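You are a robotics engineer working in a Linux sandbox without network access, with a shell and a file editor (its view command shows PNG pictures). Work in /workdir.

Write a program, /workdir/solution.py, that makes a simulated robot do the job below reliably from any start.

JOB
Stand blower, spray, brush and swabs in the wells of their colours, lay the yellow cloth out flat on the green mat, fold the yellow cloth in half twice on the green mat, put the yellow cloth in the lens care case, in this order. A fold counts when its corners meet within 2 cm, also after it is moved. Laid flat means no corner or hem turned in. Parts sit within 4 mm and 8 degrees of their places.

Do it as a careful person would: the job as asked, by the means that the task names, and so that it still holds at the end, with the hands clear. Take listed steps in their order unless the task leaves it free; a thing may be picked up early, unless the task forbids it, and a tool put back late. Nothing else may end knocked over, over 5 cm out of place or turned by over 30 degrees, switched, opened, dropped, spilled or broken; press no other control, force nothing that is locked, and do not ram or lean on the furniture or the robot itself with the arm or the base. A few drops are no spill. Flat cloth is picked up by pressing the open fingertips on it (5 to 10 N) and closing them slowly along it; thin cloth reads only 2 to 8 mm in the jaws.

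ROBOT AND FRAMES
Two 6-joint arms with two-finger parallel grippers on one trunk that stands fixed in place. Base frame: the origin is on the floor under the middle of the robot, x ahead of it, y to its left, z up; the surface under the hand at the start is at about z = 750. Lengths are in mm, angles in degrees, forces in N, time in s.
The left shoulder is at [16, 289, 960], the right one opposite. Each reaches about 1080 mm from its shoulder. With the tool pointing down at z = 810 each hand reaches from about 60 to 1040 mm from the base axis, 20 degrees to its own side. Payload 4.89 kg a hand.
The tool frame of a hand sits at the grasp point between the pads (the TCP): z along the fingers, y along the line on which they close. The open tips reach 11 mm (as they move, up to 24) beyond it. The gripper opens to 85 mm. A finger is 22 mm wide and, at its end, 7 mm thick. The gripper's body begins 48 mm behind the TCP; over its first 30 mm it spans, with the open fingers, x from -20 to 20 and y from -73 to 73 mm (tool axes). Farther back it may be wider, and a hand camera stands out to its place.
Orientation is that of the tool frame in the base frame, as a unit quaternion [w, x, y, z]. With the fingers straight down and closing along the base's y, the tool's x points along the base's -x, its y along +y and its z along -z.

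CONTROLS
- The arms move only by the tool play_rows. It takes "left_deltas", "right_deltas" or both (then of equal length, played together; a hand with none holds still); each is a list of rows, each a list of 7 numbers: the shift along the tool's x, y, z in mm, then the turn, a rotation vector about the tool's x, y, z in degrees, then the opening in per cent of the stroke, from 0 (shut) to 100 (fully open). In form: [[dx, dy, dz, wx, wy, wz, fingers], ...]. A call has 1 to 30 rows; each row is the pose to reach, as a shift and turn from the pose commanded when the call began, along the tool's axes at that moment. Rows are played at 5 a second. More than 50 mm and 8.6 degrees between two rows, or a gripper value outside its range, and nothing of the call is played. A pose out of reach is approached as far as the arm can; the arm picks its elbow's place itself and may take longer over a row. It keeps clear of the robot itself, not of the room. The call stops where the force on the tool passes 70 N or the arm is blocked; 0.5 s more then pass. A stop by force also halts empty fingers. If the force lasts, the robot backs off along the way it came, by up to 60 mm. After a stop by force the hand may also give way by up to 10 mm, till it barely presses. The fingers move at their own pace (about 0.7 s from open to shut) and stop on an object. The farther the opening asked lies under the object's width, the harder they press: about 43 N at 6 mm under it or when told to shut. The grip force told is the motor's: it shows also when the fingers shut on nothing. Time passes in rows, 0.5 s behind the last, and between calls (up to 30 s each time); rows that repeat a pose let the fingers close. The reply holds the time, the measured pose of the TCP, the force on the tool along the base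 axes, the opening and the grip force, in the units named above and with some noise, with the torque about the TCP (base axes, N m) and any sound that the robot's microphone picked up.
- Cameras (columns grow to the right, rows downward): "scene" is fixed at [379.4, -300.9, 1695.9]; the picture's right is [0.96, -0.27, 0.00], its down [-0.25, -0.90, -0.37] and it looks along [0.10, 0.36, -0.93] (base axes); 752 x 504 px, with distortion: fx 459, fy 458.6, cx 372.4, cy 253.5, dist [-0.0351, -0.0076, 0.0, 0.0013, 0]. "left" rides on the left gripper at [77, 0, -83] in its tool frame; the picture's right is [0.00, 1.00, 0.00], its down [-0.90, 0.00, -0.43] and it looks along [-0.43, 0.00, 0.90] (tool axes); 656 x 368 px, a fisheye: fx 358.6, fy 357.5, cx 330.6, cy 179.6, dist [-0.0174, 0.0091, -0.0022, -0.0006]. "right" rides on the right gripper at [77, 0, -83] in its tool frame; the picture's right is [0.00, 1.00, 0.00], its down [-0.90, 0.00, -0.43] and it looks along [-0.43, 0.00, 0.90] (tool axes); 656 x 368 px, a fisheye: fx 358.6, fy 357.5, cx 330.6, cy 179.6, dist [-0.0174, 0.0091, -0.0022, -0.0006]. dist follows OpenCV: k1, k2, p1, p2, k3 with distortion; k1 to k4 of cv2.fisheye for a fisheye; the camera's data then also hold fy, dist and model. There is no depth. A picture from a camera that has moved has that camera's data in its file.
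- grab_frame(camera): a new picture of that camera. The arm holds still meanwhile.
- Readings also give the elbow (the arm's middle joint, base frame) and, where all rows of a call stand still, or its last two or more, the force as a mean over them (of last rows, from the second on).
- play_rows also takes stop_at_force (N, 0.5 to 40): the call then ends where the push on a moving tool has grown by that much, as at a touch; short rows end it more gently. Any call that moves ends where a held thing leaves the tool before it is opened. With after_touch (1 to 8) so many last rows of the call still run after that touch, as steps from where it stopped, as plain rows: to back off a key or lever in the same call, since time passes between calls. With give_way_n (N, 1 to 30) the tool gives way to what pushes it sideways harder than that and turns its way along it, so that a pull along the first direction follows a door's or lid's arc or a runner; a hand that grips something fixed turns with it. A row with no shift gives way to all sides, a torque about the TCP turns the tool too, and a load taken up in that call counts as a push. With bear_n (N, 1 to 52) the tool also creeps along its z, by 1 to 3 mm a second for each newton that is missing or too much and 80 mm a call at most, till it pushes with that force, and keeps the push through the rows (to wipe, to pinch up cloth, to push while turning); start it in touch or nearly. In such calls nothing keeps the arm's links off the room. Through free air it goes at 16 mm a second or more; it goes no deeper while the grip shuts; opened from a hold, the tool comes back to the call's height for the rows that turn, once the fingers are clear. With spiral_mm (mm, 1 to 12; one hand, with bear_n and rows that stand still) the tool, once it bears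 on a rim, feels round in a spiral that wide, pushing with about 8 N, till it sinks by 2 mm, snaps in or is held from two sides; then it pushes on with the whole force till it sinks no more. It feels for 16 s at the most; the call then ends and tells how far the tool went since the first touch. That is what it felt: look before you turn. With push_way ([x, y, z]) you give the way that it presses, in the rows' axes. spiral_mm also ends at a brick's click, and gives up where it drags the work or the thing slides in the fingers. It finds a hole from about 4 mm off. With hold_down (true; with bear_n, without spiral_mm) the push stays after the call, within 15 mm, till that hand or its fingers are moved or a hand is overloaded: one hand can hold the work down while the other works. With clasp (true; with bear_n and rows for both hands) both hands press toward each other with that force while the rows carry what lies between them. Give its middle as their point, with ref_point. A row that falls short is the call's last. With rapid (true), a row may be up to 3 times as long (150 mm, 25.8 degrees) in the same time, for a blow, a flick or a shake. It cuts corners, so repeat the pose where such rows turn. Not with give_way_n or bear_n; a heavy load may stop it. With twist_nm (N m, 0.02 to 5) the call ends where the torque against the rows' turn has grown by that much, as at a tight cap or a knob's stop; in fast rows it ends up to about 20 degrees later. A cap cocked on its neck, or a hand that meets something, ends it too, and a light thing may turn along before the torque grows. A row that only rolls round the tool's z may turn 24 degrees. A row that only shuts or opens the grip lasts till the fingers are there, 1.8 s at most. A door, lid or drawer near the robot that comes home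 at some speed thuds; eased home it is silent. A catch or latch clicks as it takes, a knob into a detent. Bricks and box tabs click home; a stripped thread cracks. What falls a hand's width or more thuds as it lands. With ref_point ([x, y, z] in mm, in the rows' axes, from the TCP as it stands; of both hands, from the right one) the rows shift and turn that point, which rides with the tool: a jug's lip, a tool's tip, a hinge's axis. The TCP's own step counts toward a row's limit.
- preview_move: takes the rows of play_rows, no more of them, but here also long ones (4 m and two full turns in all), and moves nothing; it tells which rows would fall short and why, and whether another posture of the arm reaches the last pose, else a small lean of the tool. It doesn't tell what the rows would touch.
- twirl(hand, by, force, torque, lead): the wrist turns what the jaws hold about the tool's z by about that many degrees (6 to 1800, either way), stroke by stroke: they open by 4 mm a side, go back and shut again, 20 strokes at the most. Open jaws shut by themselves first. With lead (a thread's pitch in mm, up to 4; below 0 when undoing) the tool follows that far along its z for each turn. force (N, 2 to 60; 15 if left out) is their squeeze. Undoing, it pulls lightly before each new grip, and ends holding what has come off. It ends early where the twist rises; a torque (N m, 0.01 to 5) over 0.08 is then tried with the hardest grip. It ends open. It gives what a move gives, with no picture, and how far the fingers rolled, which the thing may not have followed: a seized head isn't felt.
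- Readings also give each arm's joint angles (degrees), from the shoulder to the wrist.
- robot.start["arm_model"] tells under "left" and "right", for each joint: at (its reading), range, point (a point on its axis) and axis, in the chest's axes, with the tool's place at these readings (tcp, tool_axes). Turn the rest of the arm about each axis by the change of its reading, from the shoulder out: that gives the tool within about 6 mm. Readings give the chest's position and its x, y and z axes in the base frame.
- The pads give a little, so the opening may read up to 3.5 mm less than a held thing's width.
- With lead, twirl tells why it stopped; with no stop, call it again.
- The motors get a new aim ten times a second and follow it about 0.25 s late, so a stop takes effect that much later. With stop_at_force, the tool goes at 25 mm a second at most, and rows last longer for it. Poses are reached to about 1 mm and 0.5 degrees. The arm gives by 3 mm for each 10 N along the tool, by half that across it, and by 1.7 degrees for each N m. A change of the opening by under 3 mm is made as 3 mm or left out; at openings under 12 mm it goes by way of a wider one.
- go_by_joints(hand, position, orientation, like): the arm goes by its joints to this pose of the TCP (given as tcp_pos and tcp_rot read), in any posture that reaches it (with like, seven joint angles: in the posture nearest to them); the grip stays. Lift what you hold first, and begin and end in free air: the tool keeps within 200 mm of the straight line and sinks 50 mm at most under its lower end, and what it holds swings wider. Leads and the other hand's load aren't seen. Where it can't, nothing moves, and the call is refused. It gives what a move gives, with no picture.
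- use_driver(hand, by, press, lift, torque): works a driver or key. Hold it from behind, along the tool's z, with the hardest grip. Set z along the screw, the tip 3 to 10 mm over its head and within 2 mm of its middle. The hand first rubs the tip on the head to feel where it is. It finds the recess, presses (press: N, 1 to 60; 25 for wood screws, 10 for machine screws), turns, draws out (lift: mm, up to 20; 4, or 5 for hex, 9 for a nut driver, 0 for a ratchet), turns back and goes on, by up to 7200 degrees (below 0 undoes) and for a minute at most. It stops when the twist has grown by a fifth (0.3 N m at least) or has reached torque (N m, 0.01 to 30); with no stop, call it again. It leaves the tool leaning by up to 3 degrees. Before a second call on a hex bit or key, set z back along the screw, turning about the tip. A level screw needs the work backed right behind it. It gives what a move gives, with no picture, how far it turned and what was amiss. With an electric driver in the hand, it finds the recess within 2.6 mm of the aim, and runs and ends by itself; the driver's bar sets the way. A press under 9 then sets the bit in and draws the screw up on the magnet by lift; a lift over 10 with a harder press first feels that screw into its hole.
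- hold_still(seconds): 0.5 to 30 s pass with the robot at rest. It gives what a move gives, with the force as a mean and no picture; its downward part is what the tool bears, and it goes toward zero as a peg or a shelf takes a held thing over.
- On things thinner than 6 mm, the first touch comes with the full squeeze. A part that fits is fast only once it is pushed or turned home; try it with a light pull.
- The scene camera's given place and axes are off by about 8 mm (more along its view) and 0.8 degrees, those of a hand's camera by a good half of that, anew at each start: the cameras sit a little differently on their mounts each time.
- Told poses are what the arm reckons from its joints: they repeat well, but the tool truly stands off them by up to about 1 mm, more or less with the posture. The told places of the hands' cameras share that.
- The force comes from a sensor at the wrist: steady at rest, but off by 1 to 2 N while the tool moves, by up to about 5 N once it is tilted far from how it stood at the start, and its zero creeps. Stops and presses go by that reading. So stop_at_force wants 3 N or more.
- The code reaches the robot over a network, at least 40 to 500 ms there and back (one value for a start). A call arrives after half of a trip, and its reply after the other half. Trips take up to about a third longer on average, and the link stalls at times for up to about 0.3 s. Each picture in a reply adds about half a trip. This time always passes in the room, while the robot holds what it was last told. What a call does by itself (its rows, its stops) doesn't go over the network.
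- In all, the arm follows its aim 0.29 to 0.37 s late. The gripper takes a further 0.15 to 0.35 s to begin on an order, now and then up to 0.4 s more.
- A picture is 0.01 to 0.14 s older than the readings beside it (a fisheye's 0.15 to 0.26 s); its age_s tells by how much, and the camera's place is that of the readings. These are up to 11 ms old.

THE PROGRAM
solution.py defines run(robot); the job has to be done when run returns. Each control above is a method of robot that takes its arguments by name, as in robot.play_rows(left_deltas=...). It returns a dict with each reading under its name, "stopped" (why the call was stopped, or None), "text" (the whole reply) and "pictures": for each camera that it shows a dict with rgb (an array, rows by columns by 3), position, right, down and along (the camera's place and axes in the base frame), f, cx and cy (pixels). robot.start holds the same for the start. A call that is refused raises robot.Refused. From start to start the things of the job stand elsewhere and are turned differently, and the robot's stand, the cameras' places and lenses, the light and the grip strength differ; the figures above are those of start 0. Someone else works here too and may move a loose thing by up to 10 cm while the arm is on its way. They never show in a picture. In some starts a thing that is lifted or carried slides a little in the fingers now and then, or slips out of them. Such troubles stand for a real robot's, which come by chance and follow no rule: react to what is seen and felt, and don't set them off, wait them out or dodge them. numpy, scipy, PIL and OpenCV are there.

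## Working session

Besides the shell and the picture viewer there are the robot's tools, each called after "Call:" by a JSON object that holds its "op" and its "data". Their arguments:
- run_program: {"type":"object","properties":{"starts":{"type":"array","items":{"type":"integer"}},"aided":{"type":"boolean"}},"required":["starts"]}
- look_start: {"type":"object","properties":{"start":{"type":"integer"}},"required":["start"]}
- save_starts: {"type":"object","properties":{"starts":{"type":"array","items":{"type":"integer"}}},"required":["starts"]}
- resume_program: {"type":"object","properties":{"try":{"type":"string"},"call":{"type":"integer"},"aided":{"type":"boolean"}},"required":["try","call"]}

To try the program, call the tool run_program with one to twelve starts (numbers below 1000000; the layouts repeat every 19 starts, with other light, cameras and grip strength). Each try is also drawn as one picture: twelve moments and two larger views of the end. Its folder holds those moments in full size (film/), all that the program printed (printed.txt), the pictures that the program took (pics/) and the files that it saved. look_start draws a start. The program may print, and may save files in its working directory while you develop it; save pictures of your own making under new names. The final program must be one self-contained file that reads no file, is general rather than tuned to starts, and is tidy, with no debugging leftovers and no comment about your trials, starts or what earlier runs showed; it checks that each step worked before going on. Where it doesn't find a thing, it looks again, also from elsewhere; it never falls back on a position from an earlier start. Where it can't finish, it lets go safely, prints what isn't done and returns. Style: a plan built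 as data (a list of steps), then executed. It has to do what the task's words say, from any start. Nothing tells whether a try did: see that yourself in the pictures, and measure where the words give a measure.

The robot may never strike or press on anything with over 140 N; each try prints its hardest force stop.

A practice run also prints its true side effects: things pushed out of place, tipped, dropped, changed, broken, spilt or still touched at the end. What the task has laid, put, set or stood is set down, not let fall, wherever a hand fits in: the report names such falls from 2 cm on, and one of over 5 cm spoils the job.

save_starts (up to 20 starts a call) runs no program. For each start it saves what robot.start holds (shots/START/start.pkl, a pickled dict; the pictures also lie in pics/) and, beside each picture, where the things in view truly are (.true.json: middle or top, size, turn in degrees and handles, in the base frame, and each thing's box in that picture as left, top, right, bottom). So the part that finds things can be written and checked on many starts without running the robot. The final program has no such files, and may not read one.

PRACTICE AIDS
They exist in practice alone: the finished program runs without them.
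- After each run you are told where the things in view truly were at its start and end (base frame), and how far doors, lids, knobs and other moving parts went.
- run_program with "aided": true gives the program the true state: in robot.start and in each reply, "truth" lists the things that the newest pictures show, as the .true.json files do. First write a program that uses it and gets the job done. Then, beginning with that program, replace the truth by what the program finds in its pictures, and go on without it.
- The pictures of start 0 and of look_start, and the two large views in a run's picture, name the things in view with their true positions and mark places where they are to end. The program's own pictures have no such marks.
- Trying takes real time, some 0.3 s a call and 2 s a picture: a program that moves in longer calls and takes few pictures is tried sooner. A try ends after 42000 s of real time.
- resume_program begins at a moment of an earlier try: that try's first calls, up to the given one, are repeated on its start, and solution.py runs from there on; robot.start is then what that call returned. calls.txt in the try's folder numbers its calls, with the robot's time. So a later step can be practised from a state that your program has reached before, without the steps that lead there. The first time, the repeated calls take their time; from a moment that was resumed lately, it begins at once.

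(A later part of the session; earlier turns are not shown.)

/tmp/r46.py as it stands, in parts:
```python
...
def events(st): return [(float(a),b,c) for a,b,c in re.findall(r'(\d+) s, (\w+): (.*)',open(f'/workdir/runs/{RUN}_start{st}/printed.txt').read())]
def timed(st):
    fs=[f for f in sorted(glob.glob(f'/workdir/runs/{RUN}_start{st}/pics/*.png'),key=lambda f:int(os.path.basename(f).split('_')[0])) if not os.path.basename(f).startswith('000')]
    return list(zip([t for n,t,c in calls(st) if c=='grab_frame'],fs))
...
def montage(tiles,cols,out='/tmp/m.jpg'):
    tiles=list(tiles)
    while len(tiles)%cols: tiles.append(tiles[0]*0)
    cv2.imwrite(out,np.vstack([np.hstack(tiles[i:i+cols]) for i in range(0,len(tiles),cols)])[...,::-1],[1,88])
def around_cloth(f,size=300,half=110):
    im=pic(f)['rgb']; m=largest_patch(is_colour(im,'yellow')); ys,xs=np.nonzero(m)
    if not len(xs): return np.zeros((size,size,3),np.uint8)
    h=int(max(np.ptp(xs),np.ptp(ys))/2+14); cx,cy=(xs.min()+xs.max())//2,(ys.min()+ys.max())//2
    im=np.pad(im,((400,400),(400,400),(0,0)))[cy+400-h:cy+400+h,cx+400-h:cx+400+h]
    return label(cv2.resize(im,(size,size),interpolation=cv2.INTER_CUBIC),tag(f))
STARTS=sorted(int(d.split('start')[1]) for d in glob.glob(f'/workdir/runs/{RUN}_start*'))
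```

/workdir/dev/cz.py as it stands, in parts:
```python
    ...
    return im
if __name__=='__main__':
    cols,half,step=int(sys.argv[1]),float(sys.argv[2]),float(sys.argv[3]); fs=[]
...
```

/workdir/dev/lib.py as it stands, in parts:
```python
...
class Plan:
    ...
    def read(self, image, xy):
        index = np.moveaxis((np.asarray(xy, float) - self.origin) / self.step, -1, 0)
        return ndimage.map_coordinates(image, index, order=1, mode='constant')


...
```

```bash
cd /workdir/dev; cat src/30_motion.py src/90_main.py; cat /tmp/r46.py
```

```text
# ---------------------------------------------------------------- the robot

OPEN = 85.0
POINTING_DOWN = Rot.from_matrix(np.diag([-1.0, 1.0, -1.0]))
CAMERA_BACK, CAMERA_UP = 77.0, 83.0
OUTWARD = {'left': 1.0, 'right': -1.0}

# yaw: heading from the camera to the fingers, which close across it; lean: where the fingertips point.
Pose = namedtuple('Pose', 'pos yaw gap lean', defaults=[(0.0, 0.0)])


class Slipped(Exception):
    """What a hand held has left it."""


class Blocked(Exception):
    """A move ended against something."""


def rotation(pose):
    tilt = Rot.from_rotvec([pose.lean[1], -pose.lean[0], 0], degrees=True)
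    return tilt * Rot.from_euler('z', pose.yaw, degrees=True) * POINTING_DOWN


def pose_at(pos, turn, like):
    """A place and a rotation as a pose, with the gap of another and the yaw that is nearest to its own."""
    axis = turn.apply([0, 0, 1])
    lean = axis[:2] / max(norm(axis[:2]), 1e-9) * np.degrees(np.arccos(np.clip(-axis[2], -1, 1)))
    yaw = -np.degrees((rotation(Pose(None, 0.0, 0.0, lean)).inv() * turn).as_rotvec()[2])
    return Pose(pos, wrap(yaw, like.yaw), like.gap, lean)


def between(a, b, share):
    return Pose(*(np.asarray(p, float) + (np.asarray(q, float) - p) * share for p, q in zip(a, b)))


def tip_reach(gap):
    """How far the fingertips stand out beyond the grasp point."""
    return 24 - 13 * (gap / OPEN) ** 2.5


def other(hand):
    return HANDS[1 - HANDS.index(hand)]


class Rig:
    """The two arms and three cameras, moved by poses in the base frame."""

    def __init__(self, robot):
        self.robot = robot
        self.readings = dict(robot.start)
        self.mounts = {}
        chest = np.array(robot.start['chest position'])
        self.shoulder = {hand: chest + robot.start['arm_model'][hand]['point'][0] for hand in HANDS}
        self.aim = {hand: Pose(None, 0.0, min(self.width(hand), OPEN)) for hand in HANDS}
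        for hand in HANDS:
            self.sync(hand)

    def pos(self, hand):
        return np.array(self.readings[hand + '_tcp_pos'], float)

    def force(self, hand):
        return np.array(self.readings[hand + '_contact_force'], float)

    def width(self, hand):
        return self.readings[hand + '_width']

    def sync(self, hand, pressing=0.0):
        """Takes the measured pose as the commanded one; a pressing arm has given way."""
        w, x, y, z = self.readings[hand + '_tcp_rot']
        turn = Rot.from_quat([x, y, z, w])
        self.aim[hand] = pose_at(self.pos(hand) + turn.apply([0, 0, 0.3 * pressing]), turn, self.aim[hand])

    def bearing(self, hand, xy):
        """The heading of the arm when its hand is over a place."""
        way = np.asarray(xy)[:2] - self.shoulder[hand][:2]
        return heading(way) + OUTWARD[hand] * np.degrees(np.arcsin(min(133 / norm(way), 1)))

    def reaches(self, hand, pose, margin=12.0):
        axis = rotation(pose).apply([0, 0, 1])
        wrist = np.asarray(pose.pos) - 242 * axis
        bearing = self.bearing(hand, wrist)
        normal = at(unit(bearing + 90), 0)
        link = np.cross(axis, normal)
        knuckle = wrist - 100 * link / norm(link) - self.shoulder[hand]
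        span = norm(knuckle - normal * (knuckle @ normal))
        return 150 < span < 817 - margin and abs(pose.yaw - bearing) < 165

    def yaws(self, hand, xy, yaw, period=180.0):
        """The equivalent yaws that the wrist can take over a place, the nearest to its present one first."""
        choices = wrap(yaw, 0, period) + period * np.arange(-4, 5)
        return sorted(choices[np.abs(choices - self.bearing(hand, xy)) < 160], key=lambda y: abs(y - self.aim[hand].yaw))

    def move(self, paths, step=45.0, hold=0, **options):
        """Moves hands together through equally many poses each; True if a touch that was asked for ended it."""
        rows = {hand: [self.aim[hand]] for hand in paths}
        for leg in zip(*paths.values()):
            starts = [rows[hand][-1] for hand in paths]
            count = max(max(norm(np.asarray(b.pos) - a.pos) / step,
                            (abs(b.yaw - a.yaw) + norm(np.asarray(b.lean) - a.lean)) / 8.0, 1)
                        for a, b in zip(starts, leg))
            count = int(np.ceil(count))
            for hand, a, b in zip(paths, starts, leg):
                rows[hand] += [between(a, b, k / count) for k in range(1, count + 1)]
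        rows = {hand: poses[1:] + poses[-1:] * hold for hand, poses in rows.items()}
        for _ in range(12):
            left = len(next(iter(rows.values())))
            if not left:
                return False
            size = int(np.ceil(left / np.ceil(left / 30)))
            played = self.play({hand: poses[:size] for hand, poses in rows.items()}, options)
            if played is None:
                return True
            rows = {hand: poses[played:] for hand, poses in rows.items()}
        raise Blocked('the move does not come to its end')

    def deltas(self, rows):
        """Poses for each hand as the robot takes them."""
        deltas = {}
        for hand, poses in rows.items():
            start, back = self.aim[hand].pos, rotation(self.aim[hand]).inv()
            deltas[hand + '_deltas'] = [
                [*back.apply(pose.pos - start).tolist(), *(back * rotation(pose)).as_rotvec(degrees=True).tolist(),
                 float(np.clip(pose.gap / OPEN * 100, 0, 100))] for pose in poses]
        return deltas

    def play(self, rows, options):
        """Plays one call and tells how many of its rows are done; None after a touch that was asked for."""
        holders = [hand for hand in rows if self.aim[hand].gap < max(7, self.width(hand) - 2)]
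        reply = self.robot.play_rows(**self.deltas(rows), **options)
        self.readings.update(reply)
        stopped = reply['stopped']
        for hand, poses in rows.items():
            self.aim[hand] = poses[-1]
            if stopped or 'bear_n' in options or norm(self.pos(hand) - poses[-1].pos) > 8:
                self.sync(hand, 0.0 if stopped else options.get('bear_n', 0.0))
        note('move', stopped, options, *[(hand, self.pos(hand), self.force(hand), self.width(hand)) for hand in rows])
        if not stopped:
            return len(poses)
        if 'left the tool' in stopped:
            pressing = 'bear_n' in options and 'spiral_mm' not in options
            if pressing or all(self.pinches(hand) for hand in holders):     # only some cloth has settled at the jaws
                return int(re.search(r'row (\d+)', stopped)[1]) - 1
            raise Slipped(stopped)
        if 'stop_at_force' in options or 'spiral_mm' in options:
            return None
        raise Blocked(stopped)

    def pinches(self, hand):
        """Whether jaws that are told to shut have something thin between them."""
        return self.aim[hand].gap < 7 and self.width(hand) > 0.3

    def go(self, hand, *poses, **options):
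        return self.move({hand: poses}, **options)

    def changed(self, hand, rise=0.0, **parts):
        """The hand's commanded pose with some parts changed."""
        pose = self.aim[hand]._replace(**parts)
        return pose._replace(pos=pose.pos + np.array([0, 0, rise]))

    def over(self, hand, pose, height):
        """Up to a height, across at that height and down to a pose."""
        now = self.aim[hand]
        top = max(height, pose.pos[2])
        return [now._replace(pos=at(now.pos, max(now.pos[2], height))), pose._replace(pos=at(pose.pos, top)), pose]

    def picture(self, camera):
        return self.robot.grab_frame(camera=camera)['pictures'][camera]

    def view(self, camera, pressing=0.0):
        """A new picture; a hand that takes one is at rest, so its pose is read anew."""
        if camera in HANDS:
            self.sync(camera, pressing)
        return View(self.picture(camera), self.mounts.get(camera), self.width(camera) if camera in HANDS else OPEN)


def camera_over(xy, height, yaw, back=0.0):
    """The pose that has the hand's camera at a height, `back` short of a place."""
    return Pose(at(np.asarray(xy) + unit(yaw) * (CAMERA_BACK - back), height - CAMERA_UP), yaw, OPEN)


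# ---------------------------------------------------------------- the plan

# again: the step to go back to when this one finds the cloth out of shape.
Step = namedtuple('Step', 'name action again', defaults=[None])
MAKE_ROOM = 'make room on the mat'
PLAN = [
    Step('look over the table', survey),
    *[Step(f'stand the {item.name} in its well', functools.partial(stand_item, item=item)) for item in ITEMS],
    Step(MAKE_ROOM, make_room),
    Step('check the items before the cloth', check_items),
    Step('lay the cloth out flat', lay_flat, MAKE_ROOM),
    Step('fold the cloth in half', fold_once, MAKE_ROOM),
    Step('fold the cloth in half again', fold_again, MAKE_ROOM),
    Step('put the cloth in the case', pack, MAKE_ROOM),
    Step('put the case back in its place', case_back),
    Step('check the items', check_items),
    Step('check the cloth', check_packed, MAKE_ROOM),
]
SETBACKS = 9


def execute(bench, plan):
    """Does the steps in their order and tells the names of those that are not done."""
    names = [step.name for step in plan]
    index, setbacks = 0, 0
    while index < len(plan):
        step = plan[index]
        try:
            step.action(bench)
            print(f'{bench.now():.0f} s, done: {step.name}')
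            note('DONE', step.name); save_state(bench, str(index))
            index += 1
        except (Spoiled, Slipped, Blocked) as mishap:
            note('SETBACK', step.name, repr(mishap), traceback.format_exc()[-400:])
            print(f'{bench.now():.0f} s, setback: {step.name}: {mishap}')
            if not isinstance(mishap, Spoiled):
                give_up_hold(bench)
            setbacks += 1
            if setbacks > SETBACKS:
                break
            bench.leeway = max(bench.now() - (TIME_LIMIT - 450), 0) / 40
            index = names.index(step.again or step.name)
        except (Trouble, bench.rig.robot.Refused) as trouble:
            print(f'Cannot {step.name}: {trouble}')
            break
    return names[index:]


def run(robot):
    bench = Bench(robot)
    undone = execute(bench, PLAN)
    with contextlib.suppress(Trouble, Slipped, Blocked, robot.Refused):
        if undone:
            give_up_hold(bench)
            case_back(bench)
        bench.park(*HANDS)
    print('Not done: ' + '; '.join(undone) if undone else 'The job is done.')
import sys; sys.path.insert(0,'/workdir/dev')
import json,glob,re,os,cv2,numpy as np
from lib import *
RUN=os.environ.get('RUN','046')
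def calls(st): return [(int(a),float(b),c) for a,b,c in re.findall(r'(\d+) ([\d.]+) s (\w+)',open(f'/workdir/runs/{RUN}_start{st}/calls.txt').read())]
def events(st): return [(float(a),b,c) for a,b,c in re.findall(r'(\d+) s, (\w+): (.*)',open(f'/workdir/runs/{RUN}_start{st}/printed.txt').read())]
def timed(st):
    fs=[f for f in sorted(glob.glob(f'/workdir/runs/{RUN}_start{st}/pics/*.png'),key=lambda f:int(os.path.basename(f).split('_')[0])) if not os.path.basename(f).startswith('000')]
    return list(zip([t for n,t,c in calls(st) if c=='grab_frame'],fs))
def pics(st,t0,t1): return [f for t,f in timed(st) if t0<t<=t1+.6]
def pic(f):
    d=json.load(open(f[:-3]+'json')); d={k:np.array(v) if isinstance(v,list) else v for k,v in d.items()}; d['rgb']=cv2.imread(f)[...,::-1].copy(); return d
def mounts(st):
    p=f'/tmp/mounts_{RUN}_{st}.pkl'
    if not os.path.exists(p):
        fs=[f for f in sorted(glob.glob(f'/workdir/runs/{RUN}_start{st}/pics/0*.png')) if not os.path.basename(f).startswith('000')][:7]
        shots=[(f.split('_')[-1][:-4],pic(f)) for f in fs]; mat=find_mat([View(shots[0][1])],np.array([600.,0]),500)
        m=fit_mounts(shots,mat.middle); mat=find_mat([View(p_,m[n]) for n,p_ in shots],mat.middle,300); pickle.dump((m,tuple(mat)),open(p,'wb'))
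    m,mat=pickle.load(open(p,'rb')); return m,Spot(*mat)
def view(f,gap=85.):
    st=int(re.search(r'start(\d+)',f)[1]); return View(pic(f),mounts(st)[0][f.split('_')[-1][:-4]],gap)
def tag(f): return re.search(r'start(\d+)',f)[1]+'/'+os.path.basename(f)[:5]
def label(im,t): cv2.putText(im,t,(3,14),0,.48,(0,0,0),3); cv2.putText(im,t,(3,14),0,.48,(255,255,255),1); return im
def montage(tiles,cols,out='/tmp/m.jpg'):
    tiles=list(tiles)
    while len(tiles)%cols: tiles.append(tiles[0]*0)
    cv2.imwrite(out,np.vstack([np.hstack(tiles[i:i+cols]) for i in range(0,len(tiles),cols)])[...,::-1],[1,88])
def around_cloth(f,size=300,half=110):
    im=pic(f)['rgb']; m=largest_patch(is_colour(im,'yellow')); ys,xs=np.nonzero(m)
    if not len(xs): return np.zeros((size,size,3),np.uint8)
    h=int(max(np.ptp(xs),np.ptp(ys))/2+14); cx,cy=(xs.min()+xs.max())//2,(ys.min()+ys.max())//2
    im=np.pad(im,((400,400),(400,400),(0,0)))[cy+400-h:cy+400+h,cx+400-h:cx+400+h]
    return label(cv2.resize(im,(size,size),interpolation=cv2.INTER_CUBIC),tag(f))
STARTS=sorted(int(d.split('start')[1]) for d in glob.glob(f'/workdir/runs/{RUN}_start*'))
```

```bash
cd /workdir/dev; sed -n 312,404p src/50_cloth.py
```

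```text
def is_on_mat(bench, cloth):
    return box_distance(cloth.outline, bench.mat.middle, MAT_SIZE, bench.mat.angle).max() < 2


def lay_flat(bench):
    near = bench.cloth.middle if bench.cloth else bench.heap.mean(axis=0) if len(bench.heap) else search_cloth(bench)
    tried, stale, widest, draws = [], 0, 0.0, 0
    for attempt in range(FLAT_ROUNDS):
        bench.mind_time()
        cloth = see_cloth(bench, near)
        to_smooth = draws > 0 and can_smooth(bench, cloth)
        allowance = 1.5 * (2 - draws) if to_smooth else np.clip(2 * (attempt - 3), 0, 13)
        if is_flat(cloth, allowance) and is_on_mat(bench, cloth):
            return
        stale, widest = (0, cloth.area) if cloth.area > 1.04 * widest else (stale + 1, widest)
        near = cloth_home(bench)
        own = [corner for xy in bench.own_corners if (corner := corner_near(cloth, xy, 50))]
        cloth = cloth._replace(corners=own or cloth.corners)
        try:
            if in_case(bench, cloth.middle):
                near = hang_out(bench, cloth, attempt)
            elif norm(cloth.outline.mean(axis=0) - near) > 110:
                near = tow(bench, cloth)
            elif to_smooth:
                draws, stale = draws - 1, stale - 1
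                smooth(bench, cloth)
            elif (stale < 3 or is_spread(cloth)) and (hem := best_hem(bench, cloth, tried)):
                _, grips, turn, lay, ends = hem
                tried = tried[-1:] + [ends]
                if pinch(bench.rig, grips):
                    spread(bench, turn, lay)
                    tried, draws = [ends] if is_open(cloth) and abs(turn) < 45 else [], 2
            else:
                near, stale, widest = hang_out(bench, cloth, attempt), 0, 0.0
        except (Slipped, Blocked) as mishap:
            note('MISHAP', mishap)
            give_up_hold(bench)
    raise Trouble('the yellow cloth does not lie flat')


# ---------------------------------------------------------------- folding

def box_corner(cloth, x, y):
    return cloth.middle + turned(cloth.size / 2 * [x, y], cloth.angle)


def corner_of(cloth, x, y):
    """The outline's corner by a corner of its rectangle."""
    corner = corner_near(cloth, box_corner(cloth, x, y), 22)
    return corner.tip if corner else box_corner(cloth, x, y)


def edge_along(cloth, start, way):
    """Where a line from a place inside the cloth crosses its outline."""
    offsets = cloth.outline - start
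    ahead = offsets[(offsets @ way > 0) & (np.abs(cross(way, offsets)) < 9)] @ way
    if not len(ahead):
        raise Spoiled('the cloth has no clear edge')
    return start + way * np.median(ahead)


def check_strip(cloth):
    if np.abs(cloth.size - [CLOTH_SIDE / 2, CLOTH_SIDE]).max() > 14 or cloth.area < 0.88 * cloth.size.prod():
        raise Spoiled('the folded cloth measures {:.0f} by {:.0f} mm'.format(*cloth.size))


def is_packet(cloth, allowance, slack=0.0):
    """Corners that miss each other make the twice folded cloth longer or shorter than half its side, or less square."""
    return (cloth.size.max() < CLOTH_SIDE / 2 + 12.5 + slack + allowance and cloth.size.min() > CLOTH_SIDE / 2 + 1 - allowance
            and cloth.area > (0.925 - (slack + allowance) / 200) * cloth.size.prod())


def close_pose(bench, hand, xy, level, way):
    """The lowest pose from which a hand's camera looks along a heading at a place, clear of the things that stand about."""
    bearing = bench.rig.bearing(hand, xy)
    yaw = np.clip(wrap(way, bearing), bearing - 150, bearing + 150)
    for height, back in ((135, 115), (165, 90), (195, 65), (225, 40), (255, 20)):
        pose = camera_over(xy, level + height, yaw, back)
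        sight = np.linspace(at(xy, level), at(xy - unit(yaw) * back, level + height), 20)
        hidden = any(((norm(sight[:, :2] - place) < radius + 8) & (sight[:, 2] < top)).any()
                     for place, radius, top in obstacles(bench))
        if bench.rig.reaches(hand, pose) and hand_room(bench, pose) > 14 and not hidden:
            return pose
    return None


def hem_depth(view, corner, level):
    """How far inside the outline the shadows of hems lie, round a corner of the packet."""
    plan = Plan(view, corner, 95, level + 6, 0.6)
    patch = yellow_patch(plan)
    depth = ndimage.distance_transform_edt(patch | ~plan.seen) * plan.step
```

```bash
cd /workdir/runs; for s in 247 249 251 254 255 258 260 261 262 263 264 265; do echo "== $s"; grep -v "stand the\|look over\|make room\|check the items" 046_start$s/printed.txt | cut -c1-170; done; ls 046_start265; tail -30 046_start265/calls.txt
```

```text
== 247
485 s, done: lay the cloth out flat
530 s, done: fold the cloth in half
601 s, done: fold the cloth in half again
742 s, setback: put the cloth in the case: the hands get no hold
967 s, done: lay the cloth out flat
1010 s, done: fold the cloth in half
1082 s, done: fold the cloth in half again
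1136 s, setback: put the cloth in the case: the cloth does not lie folded in the tray
Cannot lay the cloth out flat: the yellow cloth does not lie flat
== 249
422 s, done: lay the cloth out flat
460 s, done: fold the cloth in half
526 s, done: fold the cloth in half again
582 s, setback: put the cloth in the case: a hem lies 18 mm inside the others
Cannot lay the cloth out flat: the yellow cloth does not lie flat
== 251
386 s, done: lay the cloth out flat
426 s, done: fold the cloth in half
487 s, setback: fold the cloth in half again: a hem lies 29 mm inside the others
654 s, done: lay the cloth out flat
695 s, done: fold the cloth in half
757 s, setback: fold the cloth in half again: a hem lies 20 mm inside the others
938 s, done: lay the cloth out flat
978 s, done: fold the cloth in half
1040 s, setback: fold the cloth in half again: a hem lies 20 mm inside the others
1277 s, done: lay the cloth out flat
1317 s, done: fold the cloth in half
1384 s, done: fold the cloth in half again
1439 s, setback: put the cloth in the case: a hem lies 18 mm inside the others
1700 s, done: lay the cloth out flat
1739 s, done: fold the cloth in half
1806 s, done: fold the cloth in half again
1866 s, done: put the cloth in the case
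1866 s, done: put the case back in its place
1877 s, done: check the cloth
The job is done.
== 254
543 s, done: lay the cloth out flat
584 s, done: fold the cloth in half
646 s, done: fold the cloth in half again
703 s, done: put the cloth in the case
730 s, done: put the case back in its place
736 s, done: check the cloth
The job is done.
== 255
544 s, done: lay the cloth out flat
591 s, done: fold the cloth in half
668 s, done: fold the cloth in half again
743 s, done: put the cloth in the case
775 s, done: put the case back in its place
788 s, done: check the cloth
The job is done.
== 258
319 s, done: lay the cloth out flat
360 s, done: fold the cloth in half
424 s, setback: fold the cloth in half again: a hem lies 18 mm inside the others
664 s, done: lay the cloth out flat
706 s, done: fold the cloth in half
736 s, setback: fold the cloth in half again: stopped in row 7 (right hand): the held thing left the tool; the commanded pose is now the measured one
1242 s, done: lay the cloth out flat
1284 s, done: fold the cloth in half
1322 s, setback: fold the cloth in half again: the folded cloth measures 129 by 216 mm
Cannot lay the cloth out flat: it takes too long
== 260
492 s, done: lay the cloth out flat
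534 s, done: fold the cloth in half
601 s, done: fold the cloth in half again
655 s, setback: put the cloth in the case: a hem lies 30 mm inside the others
849 s, done: lay the cloth out flat
892 s, done: fold the cloth in half
963 s, setback: fold the cloth in half again: a hem lies 25 mm inside the others
1230 s, done: lay the cloth out flat
1269 s, done: fold the cloth in half
1302 s, setback: fold the cloth in half again: stopped in row 6 (left hand): the held thing left the tool; the commanded pose is now the measured one
1637 s, done: lay the cloth out flat
1679 s, done: fold the cloth in half
1736 s, setback: fold the cloth in half again: the folded cloth measures 133 by 131 mm
Cannot lay the cloth out flat: it takes too long
== 261
490 s, done: lay the cloth out flat
530 s, done: fold the cloth in half
595 s, done: fold the cloth in half again
651 s, done: put the cloth in the case
680 s, done: put the case back in its place
687 s, done: check the cloth
The job is done.
== 262
291 s, done: lay the cloth out flat
330 s, done: fold the cloth in half
388 s, done: fold the cloth in half again
435 s, setback: put the cloth in the case: the cloth does not lie folded in the tray
694 s, done: lay the cloth out flat
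733 s, done: fold the cloth in half
769 s, setback: fold the cloth in half again: the folded cloth measures 124 by 220 mm
998 s, done: lay the cloth out flat
1038 s, done: fold the cloth in half
1085 s, setback: fold the cloth in half again: the folded cloth measures 135 by 131 mm
1491 s, done: lay the cloth out flat
1531 s, done: fold the cloth in half
1594 s, done: fold the cloth in half again
1646 s, done: put the cloth in the case
1646 s, done: put the case back in its place
1653 s, done: check the cloth
The job is done.
== 263
380 s, done: lay the cloth out flat
420 s, done: fold the cloth in half
485 s, setback: fold the cloth in half again: a hem lies 39 mm inside the others
708 s, done: lay the cloth out flat
748 s, done: fold the cloth in half
780 s, setback: fold the cloth in half again: stopped in row 11 (left hand): the held thing left the tool; the commanded pose is now the measured one
1009 s, done: lay the cloth out flat
1044 s, done: fold the cloth in half
1107 s, setback: fold the cloth in half again: a hem lies 22 mm inside the others
1327 s, done: lay the cloth out flat
1367 s, done: fold the cloth in half
1433 s, setback: fold the cloth in half again: a hem lies 18 mm inside the others
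Cannot lay the cloth out flat: it takes too long
== 264
281 s, done: lay the cloth out flat
320 s, done: fold the cloth in half
381 s, done: fold the cloth in half again
438 s, done: put the cloth in the case
464 s, done: put the case back in its place
475 s, done: check the cloth
The job is done.
== 265
384 s, done: lay the cloth out flat
424 s, done: fold the cloth in half
461 s, setback: fold the cloth in half again: the yellow cloth
754 s, done: lay the cloth out flat
794 s, done: fold the cloth in half
Cannot fold the cloth in half again: row 1 steps farther than a row can; nothing moved
calls.txt
film
film.png
pics
printed.txt
solution.py
338 786.1 s play_rows
339 787.9 s play_rows
340 789.4 s play_rows
341 794.3 s play_rows
342 794.5 s grab_frame
343 794.6 s grab_frame
344 800.8 s play_rows
345 800.9 s grab_frame
346 801.1 s grab_frame
347 803.9 s play_rows
348 805.8 s play_rows
349 807.8 s play_rows
350 807.9 s grab_frame
351 810.5 s play_rows
352 812.1 s play_rows
353 820.0 s play_rows
354 821.3 s play_rows
355 823.4 s play_rows
356 825.9 s play_rows
357 826.9 s play_rows
358 830.8 s play_rows
359 833.4 s play_rows
360 835.2 s play_rows
361 836.8 s play_rows
362 841.1 s play_rows
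363 846.4 s play_rows
364 847.6 s play_rows
365 850.9 s play_rows
366 852.3 s play_rows
367 856.0 s play_rows
```

```bash
cd /workdir; cat > /tmp/b1.py <<'E'
exec(open('/tmp/r46.py').read())
def show(st,t0,t1,out,cols=5,size=300):
    fs=[(t,f) for t,f in timed(st) if t0<t<=t1+.6]
    tiles=[]
    for t,f in fs:
        im=around_cloth(f,size); cv2.putText(im,f'{t:.0f}',(3,size-6),0,.5,(0,0,255),2); tiles.append(im)
    montage(tiles,cols,out)
if __name__=='__main__':
    a=sys.argv[1:]
    show(int(a[0]),float(a[1]),float(a[2]),a[3] if len(a)>3 else '/tmp/m.jpg')
E
python3 /tmp/b1.py 247 585 745 /tmp/m1.jpg; python3 /tmp/b1.py 247 1070 1140 /tmp/m2.jpg; awk '$2>600 && $2<745' runs/046_start247/calls.txt | tr '\n' ';' | sed 's/play_rows/p/g; s/grab_frame/G/g'
```

```text
227 601.3 s p;228 601.6 s G;229 606.3 s p;230 606.6 s G;231 611.2 s p;232 611.5 s G;233 614.2 s p;234 616.4 s p;235 618.3 s p;236 621.3 s p;237 623.7 s p;238 625.8 s p;239 628.0 s p;240 629.2 s p;241 631.3 s p;242 633.1 s p;243 637.5 s p;244 637.8 s G;245 638.3 s G;246 642.1 s p;247 646.3 s p;248 646.6 s G;249 649.4 s p;250 651.5 s p;251 653.3 s p;252 655.8 s p;253 658.1 s p;254 660.1 s p;255 661.8 s p;256 663.0 s p;257 666.3 s p;258 668.1 s p;259 672.5 s p;260 672.8 s G;261 673.2 s G;262 677.1 s p;263 681.2 s p;264 681.5 s G;265 684.3 s p;266 686.5 s p;267 688.2 s p;268 690.6 s p;269 693.0 s p;270 695.1 s p;271 697.5 s p;272 698.6 s p;273 700.8 s p;274 702.4 s p;275 706.7 s p;276 707.1 s G;277 707.5 s G;278 711.3 s p;279 715.5 s p;280 715.8 s G;281 718.5 s p;282 720.7 s p;283 722.4 s p;284 724.8 s p;285 727.2 s p;286 729.2 s p;287 731.5 s p;288 732.7 s p;289 735.7 s p;290 737.3 s p;291 741.6 s p;292 741.9 s G;293 742.4 s G;
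```

View /tmp/m1.jpg

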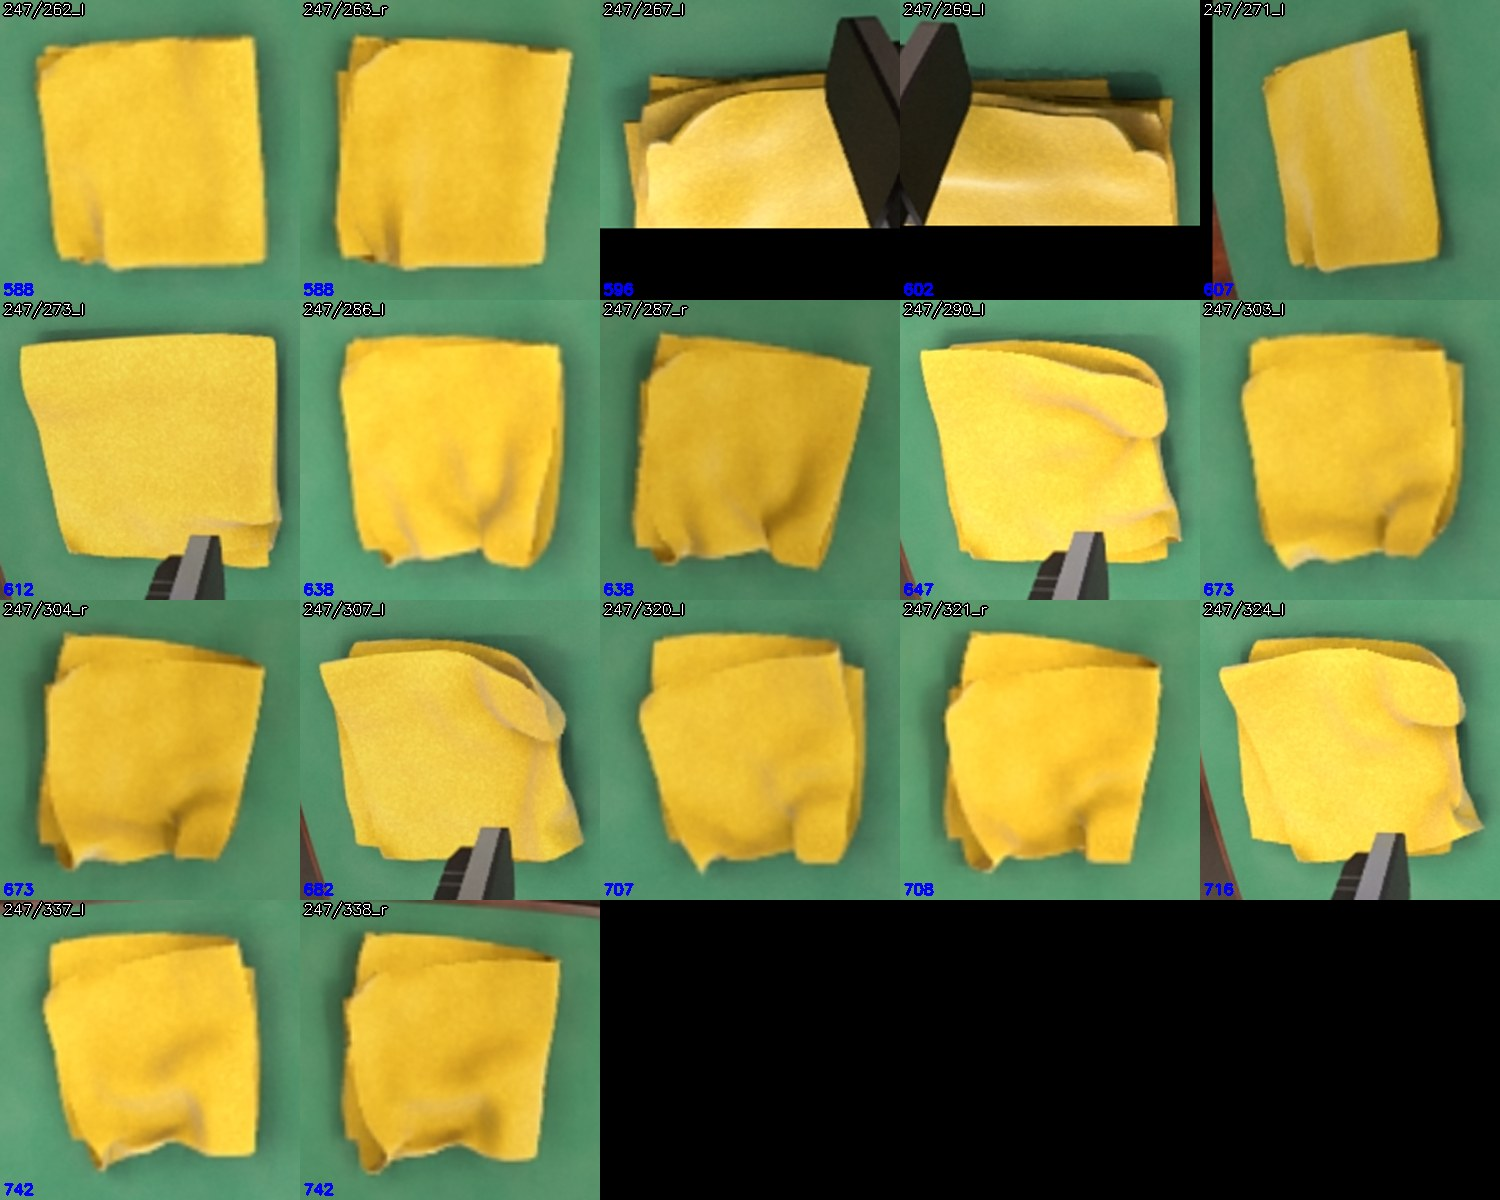

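View /tmp/m2.jpg

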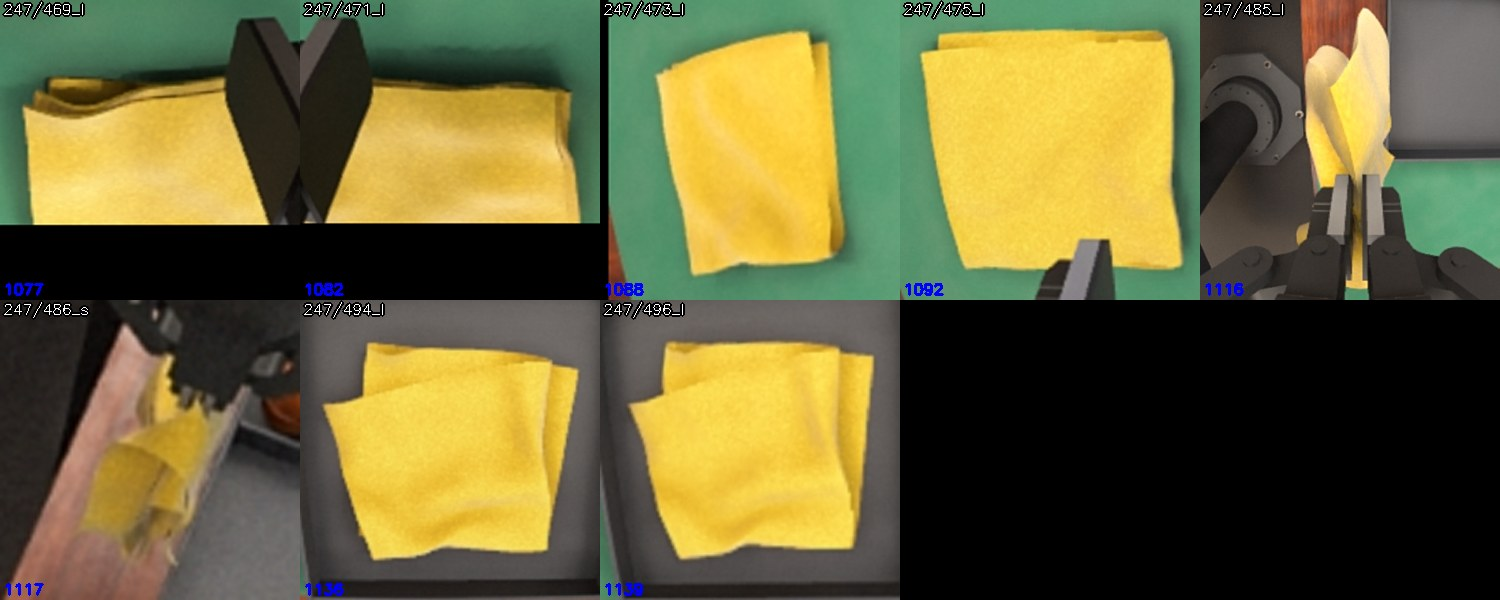

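```bash
cd /workdir; cat > /tmp/b2.py <<'E'
exec(open('/tmp/r46.py').read())
rows=[]
for st in STARTS:
    ev=events(st)
    for i,(t,k,txt) in enumerate(ev):
        if txt.startswith('put the cloth'):
            t0=ev[i-1][0]
            fs=[(tt,f) for tt,f in timed(st) if t0+.7<tt<=t+.6]
            # hanging picture = the one before the scene picture
            k2=[j for j,(tt,f) in enumerate(fs) if f.endswith('scene.png')]
            if not k2: continue
            j=k2[-1]
            sel=[fs[j-2][1],fs[j-1][1],fs[j][1],fs[j+1][1]]
            tiles=[around_cloth(f,190) for f in sel]
            cv2.putText(tiles[-1],k+' '+txt[26:45],(3,184),0,.45,(255,0,0),2)
            rows+=tiles
            print(st,t,k,txt,len(fs))
montage(rows,8,'/tmp/m.jpg')
E
python3 /tmp/b2.py
```

```text
247 1136.0 setback put the cloth in the case: the cloth does not lie folded in the tray 5
249 582.0 setback put the cloth in the case: a hem lies 18 mm inside the others 7
251 1439.0 setback put the cloth in the case: a hem lies 18 mm inside the others 7
251 1866.0 done put the cloth in the case 8
254 703.0 done put the cloth in the case 7
255 743.0 done put the cloth in the case 8
260 655.0 setback put the cloth in the case: a hem lies 30 mm inside the others 6
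261 651.0 done put the cloth in the case 7
262 435.0 setback put the cloth in the case: the cloth does not lie folded in the tray 5
262 1646.0 done put the cloth in the case 7
264 438.0 done put the cloth in the case 8
```

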